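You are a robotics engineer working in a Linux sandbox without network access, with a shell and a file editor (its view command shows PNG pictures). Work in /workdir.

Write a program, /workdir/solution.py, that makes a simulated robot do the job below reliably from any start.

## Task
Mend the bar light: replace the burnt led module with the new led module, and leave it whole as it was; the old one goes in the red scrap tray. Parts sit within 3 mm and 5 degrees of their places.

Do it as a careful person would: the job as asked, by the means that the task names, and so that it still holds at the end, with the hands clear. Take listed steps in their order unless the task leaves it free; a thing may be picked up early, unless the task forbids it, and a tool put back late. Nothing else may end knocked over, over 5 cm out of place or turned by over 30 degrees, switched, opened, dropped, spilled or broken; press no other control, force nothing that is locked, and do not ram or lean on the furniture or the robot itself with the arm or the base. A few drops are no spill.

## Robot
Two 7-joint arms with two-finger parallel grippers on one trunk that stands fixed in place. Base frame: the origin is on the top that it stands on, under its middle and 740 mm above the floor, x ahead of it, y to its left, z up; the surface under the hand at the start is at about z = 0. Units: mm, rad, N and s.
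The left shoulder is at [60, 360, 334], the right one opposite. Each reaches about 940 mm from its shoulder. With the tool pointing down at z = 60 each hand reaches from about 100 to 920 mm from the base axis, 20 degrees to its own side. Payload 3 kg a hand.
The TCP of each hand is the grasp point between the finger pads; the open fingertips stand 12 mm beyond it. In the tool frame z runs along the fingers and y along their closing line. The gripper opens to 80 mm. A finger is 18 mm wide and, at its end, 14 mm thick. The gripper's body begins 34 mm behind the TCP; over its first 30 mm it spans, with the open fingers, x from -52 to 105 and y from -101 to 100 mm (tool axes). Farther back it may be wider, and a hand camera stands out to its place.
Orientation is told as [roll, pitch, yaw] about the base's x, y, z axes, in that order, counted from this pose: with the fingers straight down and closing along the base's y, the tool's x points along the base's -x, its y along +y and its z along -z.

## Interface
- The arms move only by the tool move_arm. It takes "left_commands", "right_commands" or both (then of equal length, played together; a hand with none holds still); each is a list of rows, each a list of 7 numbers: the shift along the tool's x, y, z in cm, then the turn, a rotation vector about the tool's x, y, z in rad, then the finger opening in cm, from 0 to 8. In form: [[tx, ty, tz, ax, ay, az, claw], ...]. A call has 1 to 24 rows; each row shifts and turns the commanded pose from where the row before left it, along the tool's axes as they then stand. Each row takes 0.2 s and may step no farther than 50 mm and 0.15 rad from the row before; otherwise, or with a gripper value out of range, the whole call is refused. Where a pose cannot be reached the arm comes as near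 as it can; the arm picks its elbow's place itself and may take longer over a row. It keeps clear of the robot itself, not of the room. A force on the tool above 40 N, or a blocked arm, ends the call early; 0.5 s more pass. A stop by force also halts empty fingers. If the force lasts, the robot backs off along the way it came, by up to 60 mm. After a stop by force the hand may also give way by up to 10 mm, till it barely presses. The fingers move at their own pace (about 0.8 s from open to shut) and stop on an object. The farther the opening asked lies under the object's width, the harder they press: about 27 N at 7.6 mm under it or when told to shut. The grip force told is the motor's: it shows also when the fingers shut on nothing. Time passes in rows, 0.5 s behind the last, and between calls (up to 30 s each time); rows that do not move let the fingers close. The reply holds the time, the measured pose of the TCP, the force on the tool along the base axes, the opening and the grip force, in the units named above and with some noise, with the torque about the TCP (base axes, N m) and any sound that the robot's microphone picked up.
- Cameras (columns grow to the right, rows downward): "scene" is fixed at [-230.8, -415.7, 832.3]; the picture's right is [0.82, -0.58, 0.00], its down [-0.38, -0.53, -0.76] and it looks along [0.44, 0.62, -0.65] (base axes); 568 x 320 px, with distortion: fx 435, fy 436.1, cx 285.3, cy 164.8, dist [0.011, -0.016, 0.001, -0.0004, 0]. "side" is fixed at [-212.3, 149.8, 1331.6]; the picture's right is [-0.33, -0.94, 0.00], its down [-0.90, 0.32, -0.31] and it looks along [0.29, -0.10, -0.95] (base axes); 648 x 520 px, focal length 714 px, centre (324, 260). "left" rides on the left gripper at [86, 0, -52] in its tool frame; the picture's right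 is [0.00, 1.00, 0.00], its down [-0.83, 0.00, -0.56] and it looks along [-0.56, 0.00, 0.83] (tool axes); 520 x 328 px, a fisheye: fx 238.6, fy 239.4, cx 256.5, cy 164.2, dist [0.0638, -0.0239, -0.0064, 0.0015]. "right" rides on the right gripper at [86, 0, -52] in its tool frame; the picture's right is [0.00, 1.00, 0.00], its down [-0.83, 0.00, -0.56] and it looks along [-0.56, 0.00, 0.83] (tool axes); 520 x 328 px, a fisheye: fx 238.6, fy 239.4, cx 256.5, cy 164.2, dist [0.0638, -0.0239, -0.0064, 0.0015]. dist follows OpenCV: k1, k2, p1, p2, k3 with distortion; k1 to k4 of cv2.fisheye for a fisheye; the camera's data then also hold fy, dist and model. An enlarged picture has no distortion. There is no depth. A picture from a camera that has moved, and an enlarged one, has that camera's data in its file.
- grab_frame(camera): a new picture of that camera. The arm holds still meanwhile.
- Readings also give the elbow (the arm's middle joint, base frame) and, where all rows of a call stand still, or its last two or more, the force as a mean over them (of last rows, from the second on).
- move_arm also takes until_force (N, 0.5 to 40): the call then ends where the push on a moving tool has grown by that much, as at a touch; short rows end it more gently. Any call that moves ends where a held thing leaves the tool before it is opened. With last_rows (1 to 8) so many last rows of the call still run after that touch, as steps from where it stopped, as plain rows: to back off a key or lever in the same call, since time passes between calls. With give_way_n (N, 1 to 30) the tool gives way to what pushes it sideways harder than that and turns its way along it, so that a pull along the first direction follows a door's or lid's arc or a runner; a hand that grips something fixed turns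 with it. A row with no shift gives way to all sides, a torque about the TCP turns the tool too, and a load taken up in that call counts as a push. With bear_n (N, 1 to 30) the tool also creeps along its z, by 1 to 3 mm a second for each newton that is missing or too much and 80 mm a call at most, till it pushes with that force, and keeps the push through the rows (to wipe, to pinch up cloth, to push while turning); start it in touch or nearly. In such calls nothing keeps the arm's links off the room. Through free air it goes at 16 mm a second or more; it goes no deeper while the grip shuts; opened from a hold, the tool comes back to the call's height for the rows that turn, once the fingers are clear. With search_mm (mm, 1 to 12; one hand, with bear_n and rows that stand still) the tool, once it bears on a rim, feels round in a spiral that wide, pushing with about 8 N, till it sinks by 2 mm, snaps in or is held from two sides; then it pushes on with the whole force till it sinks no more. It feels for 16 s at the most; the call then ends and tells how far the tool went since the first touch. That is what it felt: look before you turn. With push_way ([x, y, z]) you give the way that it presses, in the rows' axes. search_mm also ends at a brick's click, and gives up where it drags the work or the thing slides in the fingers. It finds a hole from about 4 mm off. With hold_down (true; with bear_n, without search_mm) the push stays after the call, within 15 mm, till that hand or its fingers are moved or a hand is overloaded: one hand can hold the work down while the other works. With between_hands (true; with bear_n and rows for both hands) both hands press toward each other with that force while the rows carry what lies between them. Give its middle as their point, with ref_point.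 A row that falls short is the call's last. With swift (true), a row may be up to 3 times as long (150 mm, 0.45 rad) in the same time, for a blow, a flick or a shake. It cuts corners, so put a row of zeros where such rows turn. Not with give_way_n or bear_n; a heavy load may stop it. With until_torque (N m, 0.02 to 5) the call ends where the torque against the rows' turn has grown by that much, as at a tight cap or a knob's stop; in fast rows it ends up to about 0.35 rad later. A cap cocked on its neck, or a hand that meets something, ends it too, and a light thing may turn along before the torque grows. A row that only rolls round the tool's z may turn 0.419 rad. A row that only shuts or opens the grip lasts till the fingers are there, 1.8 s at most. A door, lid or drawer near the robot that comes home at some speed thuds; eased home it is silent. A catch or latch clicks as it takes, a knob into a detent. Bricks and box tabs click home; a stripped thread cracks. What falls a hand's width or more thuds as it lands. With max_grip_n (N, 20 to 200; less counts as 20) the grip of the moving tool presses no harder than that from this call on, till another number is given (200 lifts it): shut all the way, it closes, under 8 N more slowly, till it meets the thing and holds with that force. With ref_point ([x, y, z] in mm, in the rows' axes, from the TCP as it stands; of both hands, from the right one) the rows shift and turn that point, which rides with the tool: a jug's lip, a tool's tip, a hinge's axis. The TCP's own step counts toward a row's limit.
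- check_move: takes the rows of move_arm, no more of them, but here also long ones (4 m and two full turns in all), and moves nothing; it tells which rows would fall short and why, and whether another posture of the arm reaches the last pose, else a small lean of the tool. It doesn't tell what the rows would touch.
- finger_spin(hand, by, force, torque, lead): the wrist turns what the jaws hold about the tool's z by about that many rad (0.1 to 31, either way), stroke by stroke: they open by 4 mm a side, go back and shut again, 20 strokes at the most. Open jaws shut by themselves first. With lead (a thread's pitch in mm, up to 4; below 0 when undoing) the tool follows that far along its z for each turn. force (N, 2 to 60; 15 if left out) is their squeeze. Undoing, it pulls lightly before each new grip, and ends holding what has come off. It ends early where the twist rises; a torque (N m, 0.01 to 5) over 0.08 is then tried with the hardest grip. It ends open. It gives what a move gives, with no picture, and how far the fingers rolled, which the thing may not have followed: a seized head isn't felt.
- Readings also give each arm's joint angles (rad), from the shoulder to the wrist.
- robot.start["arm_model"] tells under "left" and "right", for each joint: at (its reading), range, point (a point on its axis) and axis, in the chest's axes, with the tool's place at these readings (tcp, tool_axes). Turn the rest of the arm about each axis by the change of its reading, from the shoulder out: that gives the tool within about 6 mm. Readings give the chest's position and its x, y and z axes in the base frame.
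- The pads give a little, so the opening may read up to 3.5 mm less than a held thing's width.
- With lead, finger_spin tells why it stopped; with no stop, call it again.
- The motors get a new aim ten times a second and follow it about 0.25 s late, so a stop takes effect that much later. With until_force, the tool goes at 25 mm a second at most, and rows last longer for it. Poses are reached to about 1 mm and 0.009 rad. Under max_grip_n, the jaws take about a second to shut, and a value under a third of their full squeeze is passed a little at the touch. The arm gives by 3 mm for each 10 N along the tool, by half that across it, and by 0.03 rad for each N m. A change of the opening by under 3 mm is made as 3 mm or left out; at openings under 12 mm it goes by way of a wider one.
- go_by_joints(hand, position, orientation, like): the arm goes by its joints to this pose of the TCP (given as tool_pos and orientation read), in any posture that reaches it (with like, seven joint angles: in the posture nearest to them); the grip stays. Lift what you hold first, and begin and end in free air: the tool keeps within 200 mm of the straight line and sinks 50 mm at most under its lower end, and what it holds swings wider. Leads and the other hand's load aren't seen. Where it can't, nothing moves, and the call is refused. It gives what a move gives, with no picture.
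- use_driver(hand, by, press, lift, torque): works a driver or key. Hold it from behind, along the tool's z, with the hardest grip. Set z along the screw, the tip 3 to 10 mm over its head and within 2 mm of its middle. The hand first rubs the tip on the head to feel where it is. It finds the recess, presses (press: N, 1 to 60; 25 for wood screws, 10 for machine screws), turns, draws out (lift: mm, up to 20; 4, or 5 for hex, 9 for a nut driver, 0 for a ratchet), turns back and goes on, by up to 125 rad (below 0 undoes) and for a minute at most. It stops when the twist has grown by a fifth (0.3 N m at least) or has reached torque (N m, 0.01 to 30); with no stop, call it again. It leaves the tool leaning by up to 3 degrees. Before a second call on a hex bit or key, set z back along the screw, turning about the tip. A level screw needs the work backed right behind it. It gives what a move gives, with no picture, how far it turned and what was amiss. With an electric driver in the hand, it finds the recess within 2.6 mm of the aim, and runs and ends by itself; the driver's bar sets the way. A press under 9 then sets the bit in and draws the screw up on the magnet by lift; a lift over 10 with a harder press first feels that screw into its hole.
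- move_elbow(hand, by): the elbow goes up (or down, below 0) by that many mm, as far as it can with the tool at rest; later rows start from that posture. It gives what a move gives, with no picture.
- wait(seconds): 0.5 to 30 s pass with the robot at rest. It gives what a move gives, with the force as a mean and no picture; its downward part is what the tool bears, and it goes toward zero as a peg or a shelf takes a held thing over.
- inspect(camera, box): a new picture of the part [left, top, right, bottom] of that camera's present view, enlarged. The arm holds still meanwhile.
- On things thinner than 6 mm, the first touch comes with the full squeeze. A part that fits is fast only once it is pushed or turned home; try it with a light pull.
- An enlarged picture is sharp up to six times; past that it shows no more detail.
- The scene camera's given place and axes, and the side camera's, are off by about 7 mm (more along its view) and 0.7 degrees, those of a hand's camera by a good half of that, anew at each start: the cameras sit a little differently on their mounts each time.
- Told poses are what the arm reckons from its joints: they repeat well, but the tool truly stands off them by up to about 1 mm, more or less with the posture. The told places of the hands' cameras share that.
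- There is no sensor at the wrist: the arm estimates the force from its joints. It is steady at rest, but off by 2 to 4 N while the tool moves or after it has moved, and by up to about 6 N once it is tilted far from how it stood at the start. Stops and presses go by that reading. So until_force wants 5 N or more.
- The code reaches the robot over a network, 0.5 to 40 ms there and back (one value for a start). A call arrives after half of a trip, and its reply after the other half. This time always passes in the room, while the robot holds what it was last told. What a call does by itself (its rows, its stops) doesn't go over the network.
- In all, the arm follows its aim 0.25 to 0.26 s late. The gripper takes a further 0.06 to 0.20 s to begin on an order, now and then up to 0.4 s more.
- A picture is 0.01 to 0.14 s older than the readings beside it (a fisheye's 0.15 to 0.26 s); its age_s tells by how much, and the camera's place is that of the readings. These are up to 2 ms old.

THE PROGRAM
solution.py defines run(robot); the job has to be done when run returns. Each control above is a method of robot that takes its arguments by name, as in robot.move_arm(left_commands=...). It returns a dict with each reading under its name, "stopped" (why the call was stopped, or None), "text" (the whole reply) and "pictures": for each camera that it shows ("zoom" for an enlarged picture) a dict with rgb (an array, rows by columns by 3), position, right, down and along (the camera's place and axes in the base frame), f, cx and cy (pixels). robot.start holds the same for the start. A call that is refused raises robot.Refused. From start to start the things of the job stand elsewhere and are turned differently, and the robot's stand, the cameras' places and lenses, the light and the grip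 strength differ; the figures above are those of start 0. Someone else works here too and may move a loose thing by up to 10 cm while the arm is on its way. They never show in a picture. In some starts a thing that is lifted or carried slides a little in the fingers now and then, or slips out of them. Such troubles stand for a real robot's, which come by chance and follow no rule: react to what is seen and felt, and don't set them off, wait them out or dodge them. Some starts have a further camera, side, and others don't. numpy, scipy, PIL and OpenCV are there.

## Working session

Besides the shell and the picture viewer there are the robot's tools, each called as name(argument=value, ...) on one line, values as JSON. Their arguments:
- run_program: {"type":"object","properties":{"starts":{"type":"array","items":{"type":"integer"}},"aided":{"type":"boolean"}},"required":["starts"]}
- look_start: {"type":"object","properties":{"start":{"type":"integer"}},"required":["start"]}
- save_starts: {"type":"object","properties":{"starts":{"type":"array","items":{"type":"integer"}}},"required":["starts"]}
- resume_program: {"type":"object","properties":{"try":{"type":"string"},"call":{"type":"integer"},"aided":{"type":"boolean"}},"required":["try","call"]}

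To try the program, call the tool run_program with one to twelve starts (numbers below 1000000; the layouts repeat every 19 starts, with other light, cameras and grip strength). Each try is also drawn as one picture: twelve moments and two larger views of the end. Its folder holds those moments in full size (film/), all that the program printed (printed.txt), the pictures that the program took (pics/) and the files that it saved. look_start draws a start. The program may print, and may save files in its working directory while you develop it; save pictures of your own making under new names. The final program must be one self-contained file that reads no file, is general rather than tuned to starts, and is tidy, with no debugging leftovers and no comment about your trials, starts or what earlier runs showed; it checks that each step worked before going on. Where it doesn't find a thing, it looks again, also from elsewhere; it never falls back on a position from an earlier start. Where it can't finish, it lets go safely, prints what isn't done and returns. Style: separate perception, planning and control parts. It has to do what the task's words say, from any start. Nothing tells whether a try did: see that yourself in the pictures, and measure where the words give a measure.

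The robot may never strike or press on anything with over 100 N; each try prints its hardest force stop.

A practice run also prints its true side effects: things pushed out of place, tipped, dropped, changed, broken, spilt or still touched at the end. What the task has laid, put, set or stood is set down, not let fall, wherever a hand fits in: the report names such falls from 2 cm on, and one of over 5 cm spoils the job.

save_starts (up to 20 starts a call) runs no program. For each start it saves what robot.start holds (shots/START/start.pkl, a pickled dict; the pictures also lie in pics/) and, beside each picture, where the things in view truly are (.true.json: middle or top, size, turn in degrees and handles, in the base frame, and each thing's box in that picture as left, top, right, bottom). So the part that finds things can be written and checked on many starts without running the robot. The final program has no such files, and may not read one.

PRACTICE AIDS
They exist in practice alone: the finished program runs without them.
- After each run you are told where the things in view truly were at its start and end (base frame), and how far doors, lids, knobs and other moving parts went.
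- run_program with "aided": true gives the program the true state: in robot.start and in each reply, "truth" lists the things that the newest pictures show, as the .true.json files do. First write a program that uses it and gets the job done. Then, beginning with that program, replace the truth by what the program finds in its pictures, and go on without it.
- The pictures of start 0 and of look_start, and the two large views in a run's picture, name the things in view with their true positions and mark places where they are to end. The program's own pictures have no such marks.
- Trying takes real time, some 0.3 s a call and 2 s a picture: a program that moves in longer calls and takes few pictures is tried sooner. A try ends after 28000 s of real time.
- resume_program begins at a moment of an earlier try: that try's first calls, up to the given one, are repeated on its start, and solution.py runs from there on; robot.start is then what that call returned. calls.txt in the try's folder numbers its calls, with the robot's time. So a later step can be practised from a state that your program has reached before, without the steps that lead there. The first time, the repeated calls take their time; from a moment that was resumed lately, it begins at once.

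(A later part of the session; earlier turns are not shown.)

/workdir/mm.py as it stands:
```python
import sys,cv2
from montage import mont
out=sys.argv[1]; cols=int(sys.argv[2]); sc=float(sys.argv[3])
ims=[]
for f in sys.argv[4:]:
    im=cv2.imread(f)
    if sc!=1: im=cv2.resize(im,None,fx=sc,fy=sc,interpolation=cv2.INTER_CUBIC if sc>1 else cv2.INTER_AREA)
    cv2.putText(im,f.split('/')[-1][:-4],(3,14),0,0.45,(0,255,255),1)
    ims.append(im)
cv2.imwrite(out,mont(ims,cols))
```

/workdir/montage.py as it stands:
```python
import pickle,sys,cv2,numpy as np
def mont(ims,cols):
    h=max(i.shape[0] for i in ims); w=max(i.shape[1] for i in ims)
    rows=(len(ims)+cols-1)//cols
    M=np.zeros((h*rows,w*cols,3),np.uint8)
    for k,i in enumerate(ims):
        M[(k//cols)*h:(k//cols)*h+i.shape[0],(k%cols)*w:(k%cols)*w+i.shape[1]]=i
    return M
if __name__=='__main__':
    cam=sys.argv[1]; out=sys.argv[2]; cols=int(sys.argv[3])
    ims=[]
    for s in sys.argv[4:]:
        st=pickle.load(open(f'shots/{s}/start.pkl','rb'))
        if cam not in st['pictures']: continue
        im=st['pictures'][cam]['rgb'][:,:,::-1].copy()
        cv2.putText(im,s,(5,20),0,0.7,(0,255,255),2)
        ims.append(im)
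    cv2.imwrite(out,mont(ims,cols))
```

run_program(starts=[44,59,60,61,62,64,65,66,68,70,73,74], aided=true)

```text
start 44: the program ran to its end; ended at 355 s after 256 calls; force stops 0; side effects: none; picture: runs/033_start44/film.png
truly, at the start (base frame, mm): bar light housing middle [158.0, 179.0, 26.0], turned -136.0 degrees; led module middle [281.0, 372.0, 17.0], turned -65.0 degrees; glare frame middle [158.0, 179.0, 25.0], turned -136.0 degrees; opal diffuser middle [158.0, 179.0, 36.0], turned -136.0 degrees; end clip middle [232.0, 251.0, 52.0], turned -136.0 degrees; end clip middle [85.0, 107.0, 52.0], turned -136.0 degrees; scrap top [225.0, -39.0, 4.0], turned 137.0 degrees; black antistatic tote middle [500.0, 540.0, 28.0], turned -91.0 degrees; leaflet middle [456.0, 49.0, 133.0], turned -88.0 degrees; module rest middle [281.0, 372.0, 6.0], turned 25.0 degrees
truly, at the end (base frame, mm): bar light housing middle [170.0, 170.0, 26.0], turned -136.0 degrees; led module middle [170.0, 170.0, 21.0], turned -136.0 degrees; glare frame middle [170.0, 169.0, 25.0], turned -136.0 degrees; opal diffuser middle [170.0, 169.0, 36.0], turned -136.0 degrees; end clip middle [244.0, 242.0, 52.0], turned -136.0 degrees; end clip middle [96.0, 98.0, 52.0], turned -136.0 degrees; burnt led module middle [225.0, -39.0, 9.0], turned -133.0 degrees; scrap top [225.0, -39.0, 4.0], turned 137.0 degrees; boxed suction cups middle [220.0, -840.0, 17.0], turned -87.0 degrees; cream tape roll middle [300.0, -600.0, 24.0], turned -90.0 degrees; boxed spare lens middle [140.0, -725.0, 20.0], turned -84.0 degrees; boxed test probes middle [125.0, -845.0, 13.0], turned -95.0 degrees; black antistatic tote middle [500.0, -680.0, 28.0], turned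 -85.0 degrees
#65 pick right end clip g0/0.0/0.0; aside
#86 pick right end clip g0/0.0/0.0; aside
#106 pick right cover g-18/3.1/-0.15; aside
#130 pick right burnt module g0/3.1/0.0; scrap
#156 pick right new module g0/3.1/0.0; seat
#176 pick right cover g-28/3.1/0.0; seat
#199 pick right end clip g0/0.0/0.0; seat
#224 pick right end clip g0/0.0/0.0; seat
UNDONE: []
calls 256 checks 46 failed 0 pics 49 t 354.6 real 393 cpu 24

start 59: the program ran to its end; ended at 384 s after 276 calls; force stops 0; side effects: none; picture: runs/033_start59/film.png
truly, at the start (base frame, mm): bar light housing middle [125.0, 30.0, 26.0], turned -82.0 degrees; led module middle [242.0, 227.0, 17.0], turned -105.0 degrees; glare frame middle [125.0, 30.0, 25.0], turned -82.0 degrees; opal diffuser middle [125.0, 30.0, 36.0], turned -82.0 degrees; end clip middle [110.0, 132.0, 52.0], turned -82.0 degrees; end clip middle [140.0, -72.0, 52.0], turned -82.0 degrees; scrap top [148.0, -196.0, 4.0], turned -177.0 degrees; leaflet middle [470.0, -99.0, 133.0], turned -92.0 degrees; black antistatic tote middle [500.0, 390.0, 28.0], turned -91.0 degrees; price list book middle [500.0, 760.0, 8.0], turned -96.0 degrees
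truly, at the end (base frame, mm): bar light housing middle [140.0, 29.0, 26.0], turned -82.0 degrees; led module middle [140.0, 29.0, 21.0], turned -82.0 degrees; glare frame middle [140.0, 30.0, 25.0], turned -82.0 degrees; opal diffuser middle [140.0, 29.0, 36.0], turned -82.0 degrees; end clip middle [126.0, 131.0, 52.0], turned -82.0 degrees; end clip middle [154.0, -73.0, 52.0], turned -82.0 degrees; burnt led module middle [148.0, -195.0, 9.0], turned -87.0 degrees; scrap top [148.0, -196.0, 4.0], turned -177.0 degrees; cream tape roll middle [300.0, -750.0, 24.0], turned -90.0 degrees; boxed spare lens middle [140.0, -875.0, 20.0], turned -84.0 degrees; price list book middle [500.0, 760.0, 8.0], turned -96.0 degrees; black antistatic tote middle [500.0, -830.0, 28.0], turned -85.0 degrees
#65 pick left end clip g0/0.0/0.0; aside
#90 pick right end clip g0/0.0/0.0; aside
#116 pick right cover g-18/3.1/0.0; aside
#141 pick left burnt module g0/0.0/0.0; scrap
#166 pick right new module g0/3.1/0.0; seat
#192 pick right cover g-18/3.1/0.0; seat
#213 pick left end clip g0/0.0/0.0; seat
#240 pick right end clip g0/0.0/0.0; seat
UNDONE: []
calls 276 checks 51 failed 0 pics 49 t 384.2 real 382 cpu 23

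start 60: the program ran to its end; ended at 318 s after 243 calls; force stops 0; side effects: none; picture: runs/033_start60/film.png
truly, at the start (base frame, mm): bar light housing middle [118.0, -89.0, 26.0], turned -95.0 degrees; led module middle [243.0, 271.0, 17.0], turned -64.0 degrees; glare frame middle [118.0, -89.0, 25.0], turned -95.0 degrees; opal diffuser middle [118.0, -89.0, 36.0], turned -95.0 degrees; end clip middle [127.0, 13.0, 52.0], turned -95.0 degrees; end clip middle [110.0, -192.0, 52.0], turned -95.0 degrees; scrap top [230.0, -290.0, 4.0], turned -90.0 degrees; leaflet middle [472.0, -46.0, 133.0], turned -80.0 degrees; price list book middle [500.0, -410.0, 8.0], turned -94.0 degrees; red scrap tray middle [230.0, -290.0, 15.0], turned -90.0 degrees
truly, at the end (base frame, mm): bar light housing middle [135.0, -91.0, 26.0], turned -95.0 degrees; led module middle [135.0, -91.0, 21.0], turned -94.0 degrees; glare frame middle [135.0, -91.0, 25.0], turned -94.0 degrees; opal diffuser middle [135.0, -91.0, 36.0], turned -95.0 degrees; end clip middle [144.0, 12.0, 52.0], turned -95.0 degrees; end clip middle [127.0, -194.0, 52.0], turned -95.0 degrees; burnt led module middle [236.0, -290.0, 9.0], turned -179.0 degrees; scrap top [230.0, -290.0, 4.0], turned -90.0 degrees; cream tape roll middle [300.0, -700.0, 24.0], turned -90.0 degrees; boxed spare lens middle [140.0, -825.0, 20.0], turned -84.0 degrees; boxed suction cups middle [220.0, -940.0, 17.0], turned -87.0 degrees; black antistatic tote middle [500.0, -780.0, 28.0], turned -85.0 degrees; price list book middle [500.0, 810.0, 8.0], turned -96.0 degrees
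#59 pick left end clip g0/0.0/-0.12; aside
#79 pick left end clip g0/3.1/0.0; aside
#99 pick left cover g-18/0.0/0.0; aside
#121 pick left burnt module g0/0.0/0.0; scrap
#141 pick right new module g20/3.1/0.0; seat
#168 pick left cover g-18/0.0/0.0; seat
#194 pick left end clip g0/0.0/-0.12; seat
#217 pick left end clip g0/3.1/0.0; seat
UNDONE: []
calls 243 checks 44 failed 0 pics 47 t 318.1 real 357 cpu 20

start 61: the program ran to its end; ended at 312 s after 239 calls; force stops 0; side effects: none; picture: runs/033_start61/film.png
truly, at the start (base frame, mm): bar light housing middle [190.0, 89.0, 26.0], turned -123.0 degrees; led module middle [262.0, 250.0, 17.0], turned -97.0 degrees; glare frame middle [190.0, 89.0, 25.0], turned -123.0 degrees; opal diffuser middle [190.0, 89.0, 36.0], turned -123.0 degrees; end clip middle [246.0, 176.0, 52.0], turned -123.0 degrees; end clip middle [135.0, 2.0, 52.0], turned -123.0 degrees; scrap top [125.0, -173.0, 4.0], turned -158.0 degrees; black antistatic tote middle [500.0, 440.0, 28.0], turned -91.0 degrees; leaflet middle [446.0, 107.0, 133.0], turned -95.0 degrees; module rest middle [262.0, 250.0, 6.0], turned -7.0 degrees; price list book middle [500.0, 810.0, 8.0], turned -96.0 degrees
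truly, at the end (base frame, mm): bar light housing middle [191.0, 89.0, 26.0], turned -122.0 degrees; led module middle [190.0, 89.0, 21.0], turned -122.0 degrees; glare frame middle [190.0, 89.0, 25.0], turned -122.0 degrees; opal diffuser middle [190.0, 89.0, 36.0], turned -122.0 degrees; end clip middle [245.0, 176.0, 52.0], turned -122.0 degrees; end clip middle [136.0, 1.0, 52.0], turned -122.0 degrees; burnt led module middle [125.0, -173.0, 9.0], turned -68.0 degrees; scrap top [125.0, -173.0, 4.0], turned -158.0 degrees; cream tape roll middle [300.0, -700.0, 24.0], turned -90.0 degrees; boxed spare lens middle [140.0, -825.0, 20.0], turned -84.0 degrees; boxed suction cups middle [220.0, -940.0, 17.0], turned -87.0 degrees; black antistatic tote middle [500.0, -780.0, 28.0], turned -85.0 degrees; price list book middle [500.0, 810.0, 8.0], turned -96.0 degrees
#47 pick left end clip g0/0.0/0.0; aside
#68 pick right end clip g0/0.0/0.0; aside
#93 pick right cover g-18/3.1/0.0; aside
#115 pick left burnt module g0/0.0/0.0; scrap
#139 pick right new module g0/3.1/0.0; seat
#166 pick right cover g-18/3.1/0.0; seat
#187 pick right end clip g0/3.1/0.0; seat
#208 pick right end clip g0/0.0/0.0; seat
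UNDONE: []
calls 239 checks 45 failed 0 pics 46 t 312.5 real 338 cpu 19

start 62: the program ran to its end; ended at 347 s after 251 calls; force stops 0; side effects: none; picture: runs/033_start62/film.png
truly, at the start (base frame, mm): bar light housing middle [209.0, -60.0, 26.0], turned -83.0 degrees; led module middle [241.0, 233.0, 17.0], turned -51.0 degrees; glare frame middle [209.0, -60.0, 25.0], turned -83.0 degrees; opal diffuser middle [209.0, -60.0, 36.0], turned -83.0 degrees; end clip middle [197.0, 42.0, 52.0], turned -83.0 degrees; end clip middle [222.0, -163.0, 52.0], turned -83.0 degrees; scrap top [230.0, -290.0, 4.0], turned -90.0 degrees; price list book middle [500.0, -410.0, 8.0], turned -94.0 degrees; leaflet middle [427.0, 25.0, 133.0], turned -94.0 degrees; red scrap tray middle [230.0, -290.0, 15.0], turned -90.0 degrees; black antistatic tote middle [500.0, 440.0, 28.0], turned -91.0 degrees; module rest middle [241.0, 233.0, 6.0], turned 39.0 degrees
truly, at the end (base frame, mm): bar light housing middle [208.0, -58.0, 26.0], turned -83.0 degrees; led module middle [208.0, -58.0, 21.0], turned -83.0 degrees; glare frame middle [209.0, -58.0, 25.0], turned -83.0 degrees; opal diffuser middle [209.0, -58.0, 36.0], turned -83.0 degrees; end clip middle [196.0, 44.0, 52.0], turned -83.0 degrees; end clip middle [220.0, -160.0, 52.0], turned -84.0 degrees; burnt led module middle [230.0, -290.0, 9.0], turned -150.0 degrees; scrap top [230.0, -290.0, 4.0], turned -90.0 degrees; cream tape roll middle [300.0, -700.0, 24.0], turned -90.0 degrees; boxed spare lens middle [140.0, -825.0, 20.0], turned -84.0 degrees; boxed suction cups middle [220.0, -940.0, 17.0], turned -87.0 degrees; black antistatic tote middle [500.0, -780.0,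 28.0], turned -85.0 degrees; price list book middle [500.0, 810.0, 8.0], turned -96.0 degrees
#47 pick left end clip g0/0.0/0.0; aside
#68 pick left end clip g0/3.1/0.0; aside
#88 pick right cover g-18/3.1/0.0; aside
#116 pick left burnt module g0/0.0/0.0; scrap
#142 pick right new module g0/3.1/0.0; seat
#168 pick right cover g-18/3.1/0.0; seat
#189 pick left end clip g0/0.0/0.0; seat
#224 pick left end clip g0/3.1/0.0; seat
UNDONE: []
calls 251 checks 47 failed 0 pics 47 t 346.9 real 363 cpu 19

start 64: the program ran to its end; ended at 329 s after 243 calls; force stops 0; side effects: none; picture: runs/033_start64/film.png
truly, at the start (base frame, mm): bar light housing middle [199.0, -102.0, 26.0], turned -107.0 degrees; led module middle [124.0, 148.0, 17.0], turned -118.0 degrees; glare frame middle [199.0, -102.0, 25.0], turned -107.0 degrees; opal diffuser middle [199.0, -102.0, 36.0], turned -107.0 degrees; end clip middle [229.0, -3.0, 52.0], turned -107.0 degrees; end clip middle [170.0, -200.0, 52.0], turned -107.0 degrees; scrap top [230.0, -390.0, 4.0], turned -90.0 degrees; leaflet middle [466.0, 0.0, 133.0], turned -98.0 degrees; price list book middle [500.0, -510.0, 8.0], turned -94.0 degrees; red scrap tray middle [230.0, -390.0, 15.0], turned -90.0 degrees
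truly, at the end (base frame, mm): bar light housing middle [195.0, -100.0, 26.0], turned -106.0 degrees; led module middle [195.0, -99.0, 21.0], turned -106.0 degrees; glare frame middle [194.0, -98.0, 25.0], turned -106.0 degrees; opal diffuser middle [194.0, -99.0, 36.0], turned -106.0 degrees; end clip middle [224.0, -1.0, 52.0], turned -107.0 degrees; end clip middle [166.0, -198.0, 52.0], turned -107.0 degrees; burnt led module middle [243.0, -398.0, 9.0], turned -180.0 degrees; scrap top [230.0, -390.0, 4.0], turned -90.0 degrees; cream tape roll middle [300.0, -800.0, 24.0], turned -90.0 degrees; price list book middle [500.0, 710.0, 8.0], turned -96.0 degrees; boxed spare lens middle [140.0, -925.0, 20.0], turned -84.0 degrees; black antistatic tote middle [500.0, -880.0, 28.0], turned -85.0 degrees
#47 pick left end clip g0/0.0/0.0; aside
#68 pick left end clip g0/3.1/0.0; aside
#88 pick left cover g-18/0.0/0.0; aside
#110 pick left burnt module g0/0.0/0.0; scrap
#130 pick right new module g0/3.1/0.0; seat
#157 pick left cover g-18/0.0/0.0; seat
#183 pick left end clip g0/0.0/0.0; seat
#216 pick left end clip g0/3.1/0.0; seat
UNDONE: []
calls 243 checks 44 failed 0 pics 47 t 328.6 real 355 cpu 18

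start 65: the program ran to its end; ended at 350 s after 256 calls; force stops 0; side effects: none; picture: runs/033_start65/film.png
truly, at the start (base frame, mm): bar light housing middle [142.0, 20.0, 26.0], turned -59.0 degrees; led module middle [270.0, 117.0, 17.0], turned -73.0 degrees; glare frame middle [142.0, 20.0, 25.0], turned -59.0 degrees; opal diffuser middle [142.0, 20.0, 36.0], turned -59.0 degrees; end clip middle [88.0, 108.0, 52.0], turned -59.0 degrees; end clip middle [195.0, -68.0, 52.0], turned -59.0 degrees; scrap top [230.0, -290.0, 4.0], turned -90.0 degrees; leaflet middle [447.0, -16.0, 133.0], turned -95.0 degrees; price list book middle [500.0, -410.0, 8.0], turned -94.0 degrees; black antistatic tote middle [500.0, 440.0, 28.0], turned -91.0 degrees; red scrap tray middle [230.0, -290.0, 15.0], turned -90.0 degrees
truly, at the end (base frame, mm): bar light housing middle [163.0, 29.0, 26.0], turned -59.0 degrees; led module middle [132.0, 80.0, 21.0], turned -59.0 degrees; led module middle [164.0, 29.0, 21.0], turned -59.0 degrees; led module middle [195.0, -22.0, 21.0], turned -59.0 degrees; glare frame middle [164.0, 29.0, 25.0], turned -59.0 degrees; opal diffuser middle [164.0, 29.0, 36.0], turned -59.0 degrees; end clip middle [110.0, 117.0, 52.0], turned -58.0 degrees; end clip middle [217.0, -59.0, 52.0], turned -59.0 degrees; burnt led module middle [233.0, -282.0, 9.0], turned -150.0 degrees; scrap top [230.0, -290.0, 4.0], turned -90.0 degrees; cream tape roll middle [300.0, -700.0, 24.0], turned -90.0 degrees; boxed spare lens middle [140.0, -825.0, 20.0], turned -84.0 degrees; boxed suction cups middle [220.0, -940.0, 17.0], turned -87.0 degrees; black antistatic tote middle [500.0, -780.0, 28.0], turned -85.0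 degrees; price list book middle [500.0, 810.0, 8.0], turned -96.0 degrees
#64 pick right end clip g0/3.1/0.0; aside
#83 pick right end clip g0/0.0/0.0; aside
#103 pick right cover g-18/3.1/0.0; aside
#125 pick left burnt module g0/0.0/0.0; scrap
#151 pick left new module g0/0.0/0.0; seat
  #170 STOP place/set_down/feel/feel_in: stopped in row 2 (left hand): it sank and bears again, or is held from two sides; the comm
  #170 feel_in [ 0.3  0.7 -5.8]
#173 pick right cover g-18/3.1/0.0; seat
#205 pick right end clip g0/3.1/0.0; seat
#226 pick right end clip g0/0.0/0.0; seat
UNDONE: []
calls 256 checks 48 failed 0 pics 50 t 350.0 real 390 cpu 24

start 66: the program ran to its end; ended at 351 s after 266 calls; force stops 0; side effects: none; picture: runs/033_start66/film.png
truly, at the start (base frame, mm): bar light housing middle [125.0, 126.0, 26.0], turned -95.0 degrees; led module middle [241.0, 245.0, 17.0], turned -120.0 degrees; glare frame middle [125.0, 126.0, 25.0], turned -95.0 degrees; opal diffuser middle [125.0, 126.0, 36.0], turned -95.0 degrees; end clip middle [135.0, 228.0, 52.0], turned -95.0 degrees; end clip middle [115.0, 23.0, 52.0], turned -95.0 degrees; scrap top [230.0, -190.0, 4.0], turned -90.0 degrees; black antistatic tote middle [500.0, 540.0, 28.0], turned -91.0 degrees; leaflet middle [473.0, 84.0, 133.0], turned -101.0 degrees; module rest middle [241.0, 245.0, 6.0], turned -30.0 degrees
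truly, at the end (base frame, mm): bar light housing middle [153.0, 126.0, 26.0], turned -95.0 degrees; led module middle [153.0, 126.0, 21.0], turned -95.0 degrees; glare frame middle [153.0, 126.0, 25.0], turned -95.0 degrees; opal diffuser middle [153.0, 126.0, 36.0], turned -95.0 degrees; end clip middle [162.0, 229.0, 52.0], turned -95.0 degrees; end clip middle [143.0, 24.0, 52.0], turned -95.0 degrees; burnt led module middle [228.0, -191.0, 9.0], turned -180.0 degrees; scrap top [230.0, -190.0, 4.0], turned -90.0 degrees; boxed suction cups middle [220.0, -840.0, 17.0], turned -87.0 degrees; cream tape roll middle [300.0, -600.0, 24.0], turned -90.0 degrees; boxed spare lens middle [140.0, -725.0, 20.0], turned -84.0 degrees; boxed test probes middle [125.0, -845.0, 13.0], turned -95.0 degrees; black antistatic tote middle [500.0, -680.0, 28.0], turned -85.0 degrees
#64 pick right end clip g0/3.1/0.0; aside
#84 pick right end clip g0/0.0/-0.2; aside
#103 pick right cover g-18/3.1/0.0; aside
#126 pick right burnt module g0/3.1/0.0; aside*
#146 pick left burnt module g0/3.1/0.0; scrap
#172 pick right new module g0/3.1/0.0; seat
#196 pick right cover g-18/3.1/0.0; seat
#217 pick right end clip g0/3.1/0.0; seat
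#238 pick right end clip g0/0.0/-0.2; seat
UNDONE: []
calls 266 checks 48 failed 0 pics 51 t 350.7 real 382 cpu 25

start 68: the program ran to its end; ended at 331 s after 246 calls; force stops 0; side effects: none; picture: runs/033_start68/film.png
truly, at the start (base frame, mm): bar light housing middle [194.0, -51.0, 26.0], turned -159.0 degrees; led module middle [269.0, 101.0, 17.0], turned -98.0 degrees; glare frame middle [194.0, -51.0, 25.0], turned -159.0 degrees; opal diffuser middle [194.0, -51.0, 36.0], turned -159.0 degrees; end clip middle [290.0, -14.0, 52.0], turned -159.0 degrees; end clip middle [98.0, -88.0, 52.0], turned -159.0 degrees; scrap top [230.0, -340.0, 4.0], turned -90.0 degrees; leaflet middle [458.0, 23.0, 133.0], turned -94.0 degrees; red scrap tray middle [230.0, -340.0, 15.0], turned -90.0 degrees; price list book middle [500.0, -460.0, 8.0], turned -94.0 degrees; module rest middle [269.0, 101.0, 6.0], turned -8.0 degrees
truly, at the end (base frame, mm): bar light housing middle [194.0, -51.0, 26.0], turned -159.0 degrees; led module middle [194.0, -51.0, 21.0], turned -159.0 degrees; glare frame middle [194.0, -50.0, 25.0], turned -159.0 degrees; opal diffuser middle [194.0, -51.0, 36.0], turned -159.0 degrees; end clip middle [290.0, -14.0, 52.0], turned -159.0 degrees; end clip middle [98.0, -88.0, 52.0], turned -158.0 degrees; burnt led module middle [237.0, -339.0, 9.0], turned -180.0 degrees; scrap top [230.0, -340.0, 4.0], turned -90.0 degrees; cream tape roll middle [300.0, -750.0, 24.0], turned -90.0 degrees; boxed spare lens middle [140.0, -875.0, 20.0], turned -84.0 degrees; black antistatic tote middle [500.0, -830.0, 28.0], turned -85.0 degrees; price list book middle [500.0, 760.0, 8.0], turned -96.0 degrees
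#47 pick left end clip g0/0.0/0.0; aside
#68 pick left end clip g0/0.0/0.0; aside
#88 pick right cover g-18/3.1/0.0; aside
#115 pick left burnt module g-12/0.0/0.0; scrap
#141 pick left new module g0/0.0/0.0; seat
#161 pick right cover g-18/3.1/0.0; seat
#187 pick left end clip g0/0.0/0.0; seat
#215 pick left end clip g0/0.0/0.0; seat
UNDONE: []
calls 246 checks 46 failed 0 pics 46 t 330.7 real 343 cpu 22

start 70: the program ran to its end; ended at 400 s after 276 calls; force stops 0; side effects: none; picture: runs/033_start70/film.png
truly, at the start (base frame, mm): bar light housing middle [152.0, -48.0, 26.0], turned -109.0 degrees; led module middle [214.0, 252.0, 17.0], turned -82.0 degrees; glare frame middle [152.0, -48.0, 25.0], turned -109.0 degrees; opal diffuser middle [152.0, -48.0, 36.0], turned -109.0 degrees; end clip middle [186.0, 49.0, 52.0], turned -109.0 degrees; end clip middle [119.0, -145.0, 52.0], turned -109.0 degrees; scrap top [230.0, -290.0, 4.0], turned -90.0 degrees; leaflet middle [379.0, 101.0, 133.0], turned -90.0 degrees; price list book middle [500.0, -410.0, 8.0], turned -94.0 degrees; black antistatic tote middle [500.0, 440.0, 28.0], turned -91.0 degrees
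truly, at the end (base frame, mm): bar light housing middle [152.0, -48.0, 26.0], turned -109.0 degrees; led module middle [152.0, -48.0, 21.0], turned -109.0 degrees; glare frame middle [152.0, -48.0, 25.0], turned -108.0 degrees; opal diffuser middle [152.0, -48.0, 36.0], turned -108.0 degrees; end clip middle [186.0, 49.0, 52.0], turned -109.0 degrees; end clip middle [119.0, -146.0, 52.0], turned -110.0 degrees; burnt led module middle [231.0, -282.0, 9.0], turned -150.0 degrees; scrap top [230.0, -290.0, 4.0], turned -90.0 degrees; cream tape roll middle [300.0, -700.0, 24.0], turned -90.0 degrees; boxed spare lens middle [140.0, -825.0, 20.0], turned -84.0 degrees; boxed suction cups middle [220.0, -940.0, 17.0], turned -87.0 degrees; black antistatic tote middle [500.0, -780.0, 28.0], turned -85.0 degrees; price list book middle [500.0, 810.0, 8.0], turned -96.0 degrees
#47 pick left end clip g0/0.0/0.0; aside
#68 pick right end clip g0/0.0/0.0; aside
#94 pick right cover g-18/3.1/0.0; aside
#117 pick left burnt module g0/0.0/0.0; scrap
#141 pick right new module g0/1.6/0.0; aside*
#168 pick right new module g0/3.1/0.0; seat
#188 pick right cover g-18/3.1/0.0; seat
#209 pick left end clip g0/0.0/0.0; seat
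#239 pick right end clip g0/0.0/0.0; seat
UNDONE: []
calls 276 checks 51 failed 0 pics 51 t 399.7 real 416 cpu 29

start 73: the program ran to its end; ended at 354 s after 247 calls; force stops 0; side effects: none; picture: runs/033_start73/film.png
truly, at the start (base frame, mm): bar light housing middle [137.0, 116.0, 26.0], turned -64.0 degrees; led module middle [210.0, 294.0, 17.0], turned -65.0 degrees; glare frame middle [137.0, 116.0, 25.0], turned -64.0 degrees; opal diffuser middle [137.0, 116.0, 36.0], turned -64.0 degrees; end clip middle [92.0, 209.0, 52.0], turned -64.0 degrees; end clip middle [183.0, 23.0, 52.0], turned -64.0 degrees; scrap top [230.0, -190.0, 4.0], turned -90.0 degrees; black antistatic tote middle [500.0, 540.0, 28.0], turned -91.0 degrees; leaflet middle [399.0, 154.0, 133.0], turned -96.0 degrees; module rest middle [210.0, 294.0, 6.0], turned 25.0 degrees
truly, at the end (base frame, mm): bar light housing middle [138.0, 116.0, 26.0], turned -64.0 degrees; led module middle [138.0, 115.0, 21.0], turned -64.0 degrees; glare frame middle [137.0, 115.0, 25.0], turned -63.0 degrees; opal diffuser middle [138.0, 115.0, 36.0], turned -63.0 degrees; end clip middle [92.0, 208.0, 52.0], turned -64.0 degrees; end clip middle [183.0, 23.0, 52.0], turned -64.0 degrees; burnt led module middle [229.0, -189.0, 9.0], turned 180.0 degrees; scrap top [230.0, -190.0, 4.0], turned -90.0 degrees; boxed suction cups middle [220.0, -840.0, 17.0], turned -87.0 degrees; cream tape roll middle [300.0, -600.0, 24.0], turned -90.0 degrees; boxed spare lens middle [140.0, -725.0, 20.0], turned -84.0 degrees; boxed test probes middle [125.0, -845.0, 13.0], turned -95.0 degrees; black antistatic tote middle [500.0, -680.0, 28.0], turned -85.0 degrees
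#48 pick left end clip g0/0.0/0.0; aside
#69 pick right end clip g0/0.0/-0.2; aside
#97 pick right cover g-18/3.1/0.0; aside
#119 pick left burnt module g-20/3.1/-0.12; scrap
#146 pick right new module g0/3.1/-0.12; seat
#173 pick right cover g-18/3.1/0.0; seat
#195 pick right end clip g0/3.1/0.0; seat
#216 pick right end clip g0/0.0/-0.2; seat
UNDONE: []
calls 247 checks 45 failed 0 pics 46 t 353.9 real 365 cpu 21

start 74: the program ran to its end; ended at 328 s after 251 calls; force stops 0; side effects: none; picture: runs/033_start74/film.png
truly, at the start (base frame, mm): bar light housing middle [142.0, -57.0, 26.0], turned -114.0 degrees; led module middle [281.0, 273.0, 17.0], turned -92.0 degrees; glare frame middle [142.0, -57.0, 25.0], turned -114.0 degrees; opal diffuser middle [142.0, -57.0, 36.0], turned -114.0 degrees; end clip middle [184.0, 37.0, 52.0], turned -114.0 degrees; end clip middle [101.0, -151.0, 52.0], turned -114.0 degrees; scrap top [230.0, -290.0, 4.0], turned -90.0 degrees; leaflet middle [483.0, 75.0, 133.0], turned -81.0 degrees; price list book middle [500.0, -410.0, 8.0], turned -94.0 degrees; red scrap tray middle [230.0, -290.0, 15.0], turned -90.0 degrees; black antistatic tote middle [500.0, 440.0, 28.0], turned -91.0 degrees
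truly, at the end (base frame, mm): bar light housing middle [144.0, -58.0, 26.0], turned -114.0 degrees; led module middle [144.0, -58.0, 21.0], turned -114.0 degrees; glare frame middle [145.0, -58.0, 25.0], turned -114.0 degrees; opal diffuser middle [145.0, -57.0, 36.0], turned -114.0 degrees; end clip middle [186.0, 36.0, 52.0], turned -114.0 degrees; end clip middle [102.0, -152.0, 52.0], turned -115.0 degrees; burnt led module middle [232.0, -282.0, 9.0], turned -150.0 degrees; scrap top [230.0, -290.0, 4.0], turned -90.0 degrees; cream tape roll middle [300.0, -700.0, 24.0], turned -90.0 degrees; boxed spare lens middle [140.0, -825.0, 20.0], turned -84.0 degrees; boxed suction cups middle [220.0, -940.0, 17.0], turned -87.0 degrees; black antistatic tote middle [500.0, -780.0, 28.0], turned -85.0 degrees; price list book middle [500.0, 810.0, 8.0], turned -96.0 degrees
#48 pick left end clip g0/0.0/0.0; aside
#69 pick left end clip g0/3.1/0.0; aside
#88 pick left cover g-18/0.0/0.0; aside
#110 pick left burnt module g0/0.0/0.0; scrap
#130 pick right new module g0/1.6/0.0; aside*
#156 pick right new module g0/3.1/0.0; seat
#176 pick left cover g-18/0.0/0.0; seat
#202 pick left end clip g0/0.0/0.0; seat
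#224 pick left end clip g0/3.1/0.0; seat
UNDONE: []
calls 251 checks 46 failed 0 pics 49 t 327.9 real 345 cpu 22
```

View /workdir/runs/033_start66/film.png

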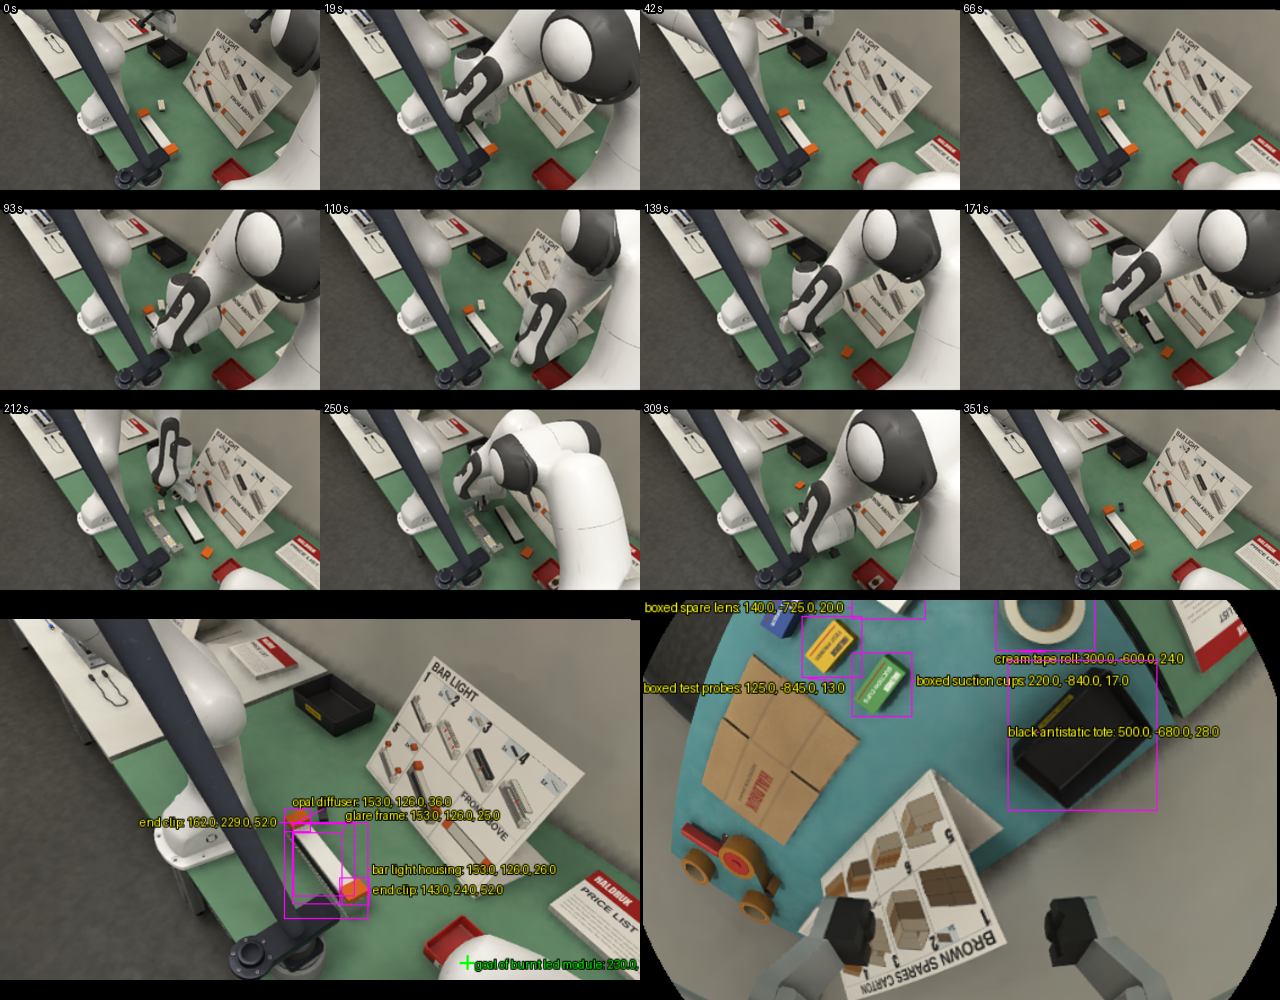

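```bash
cd /workdir; cp -r src src_bak6; ls runs/*/pics | grep -c zoom; ls -d runs/00*; ls runs/00[1-8]*/pics/*zoom*.png | head -40
```

```text
68
runs/002_start2
runs/003_start0
runs/004_start0
runs/005_start0
runs/006_start5
runs/007_start7
runs/008_start5
runs/009_start5
runs/002_start2/pics/001_zoom.png
runs/002_start2/pics/002_zoom.png
runs/002_start2/pics/003_zoom.png
runs/002_start2/pics/004_zoom.png
runs/002_start2/pics/005_zoom.png
runs/002_start2/pics/006_zoom.png
runs/002_start2/pics/007_zoom.png
runs/002_start2/pics/008_zoom.png
runs/002_start2/pics/009_zoom.png
runs/002_start2/pics/010_zoom.png
runs/002_start2/pics/011_zoom.png
runs/002_start2/pics/012_zoom.png
runs/002_start2/pics/013_zoom.png
runs/002_start2/pics/014_zoom.png
runs/004_start0/pics/010_zoom.png
runs/004_start0/pics/023_zoom.png
runs/004_start0/pics/041_zoom.png
runs/004_start0/pics/050_zoom.png
runs/004_start0/pics/067_zoom.png
runs/004_start0/pics/070_zoom.png
runs/004_start0/pics/072_zoom.png
runs/007_start7/pics/008_zoom.png
runs/007_start7/pics/009_zoom.png
runs/007_start7/pics/012_zoom.png
runs/007_start7/pics/013_zoom.png
runs/007_start7/pics/016_zoom.png
runs/007_start7/pics/017_zoom.png
runs/008_start5/pics/066_zoom.png
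runs/008_start5/pics/087_zoom.png
```

```bash
cd /workdir && python3 mm.py v/a.png 3 1 runs/002_start2/pics/00{1,2,3,4,5,6}_zoom.png runs/004_start0/pics/0{41,50,67,70,72}_zoom.png runs/008_start5/pics/066_zoom.png 2>&1 | tail -2
```

```text
(no output)
```

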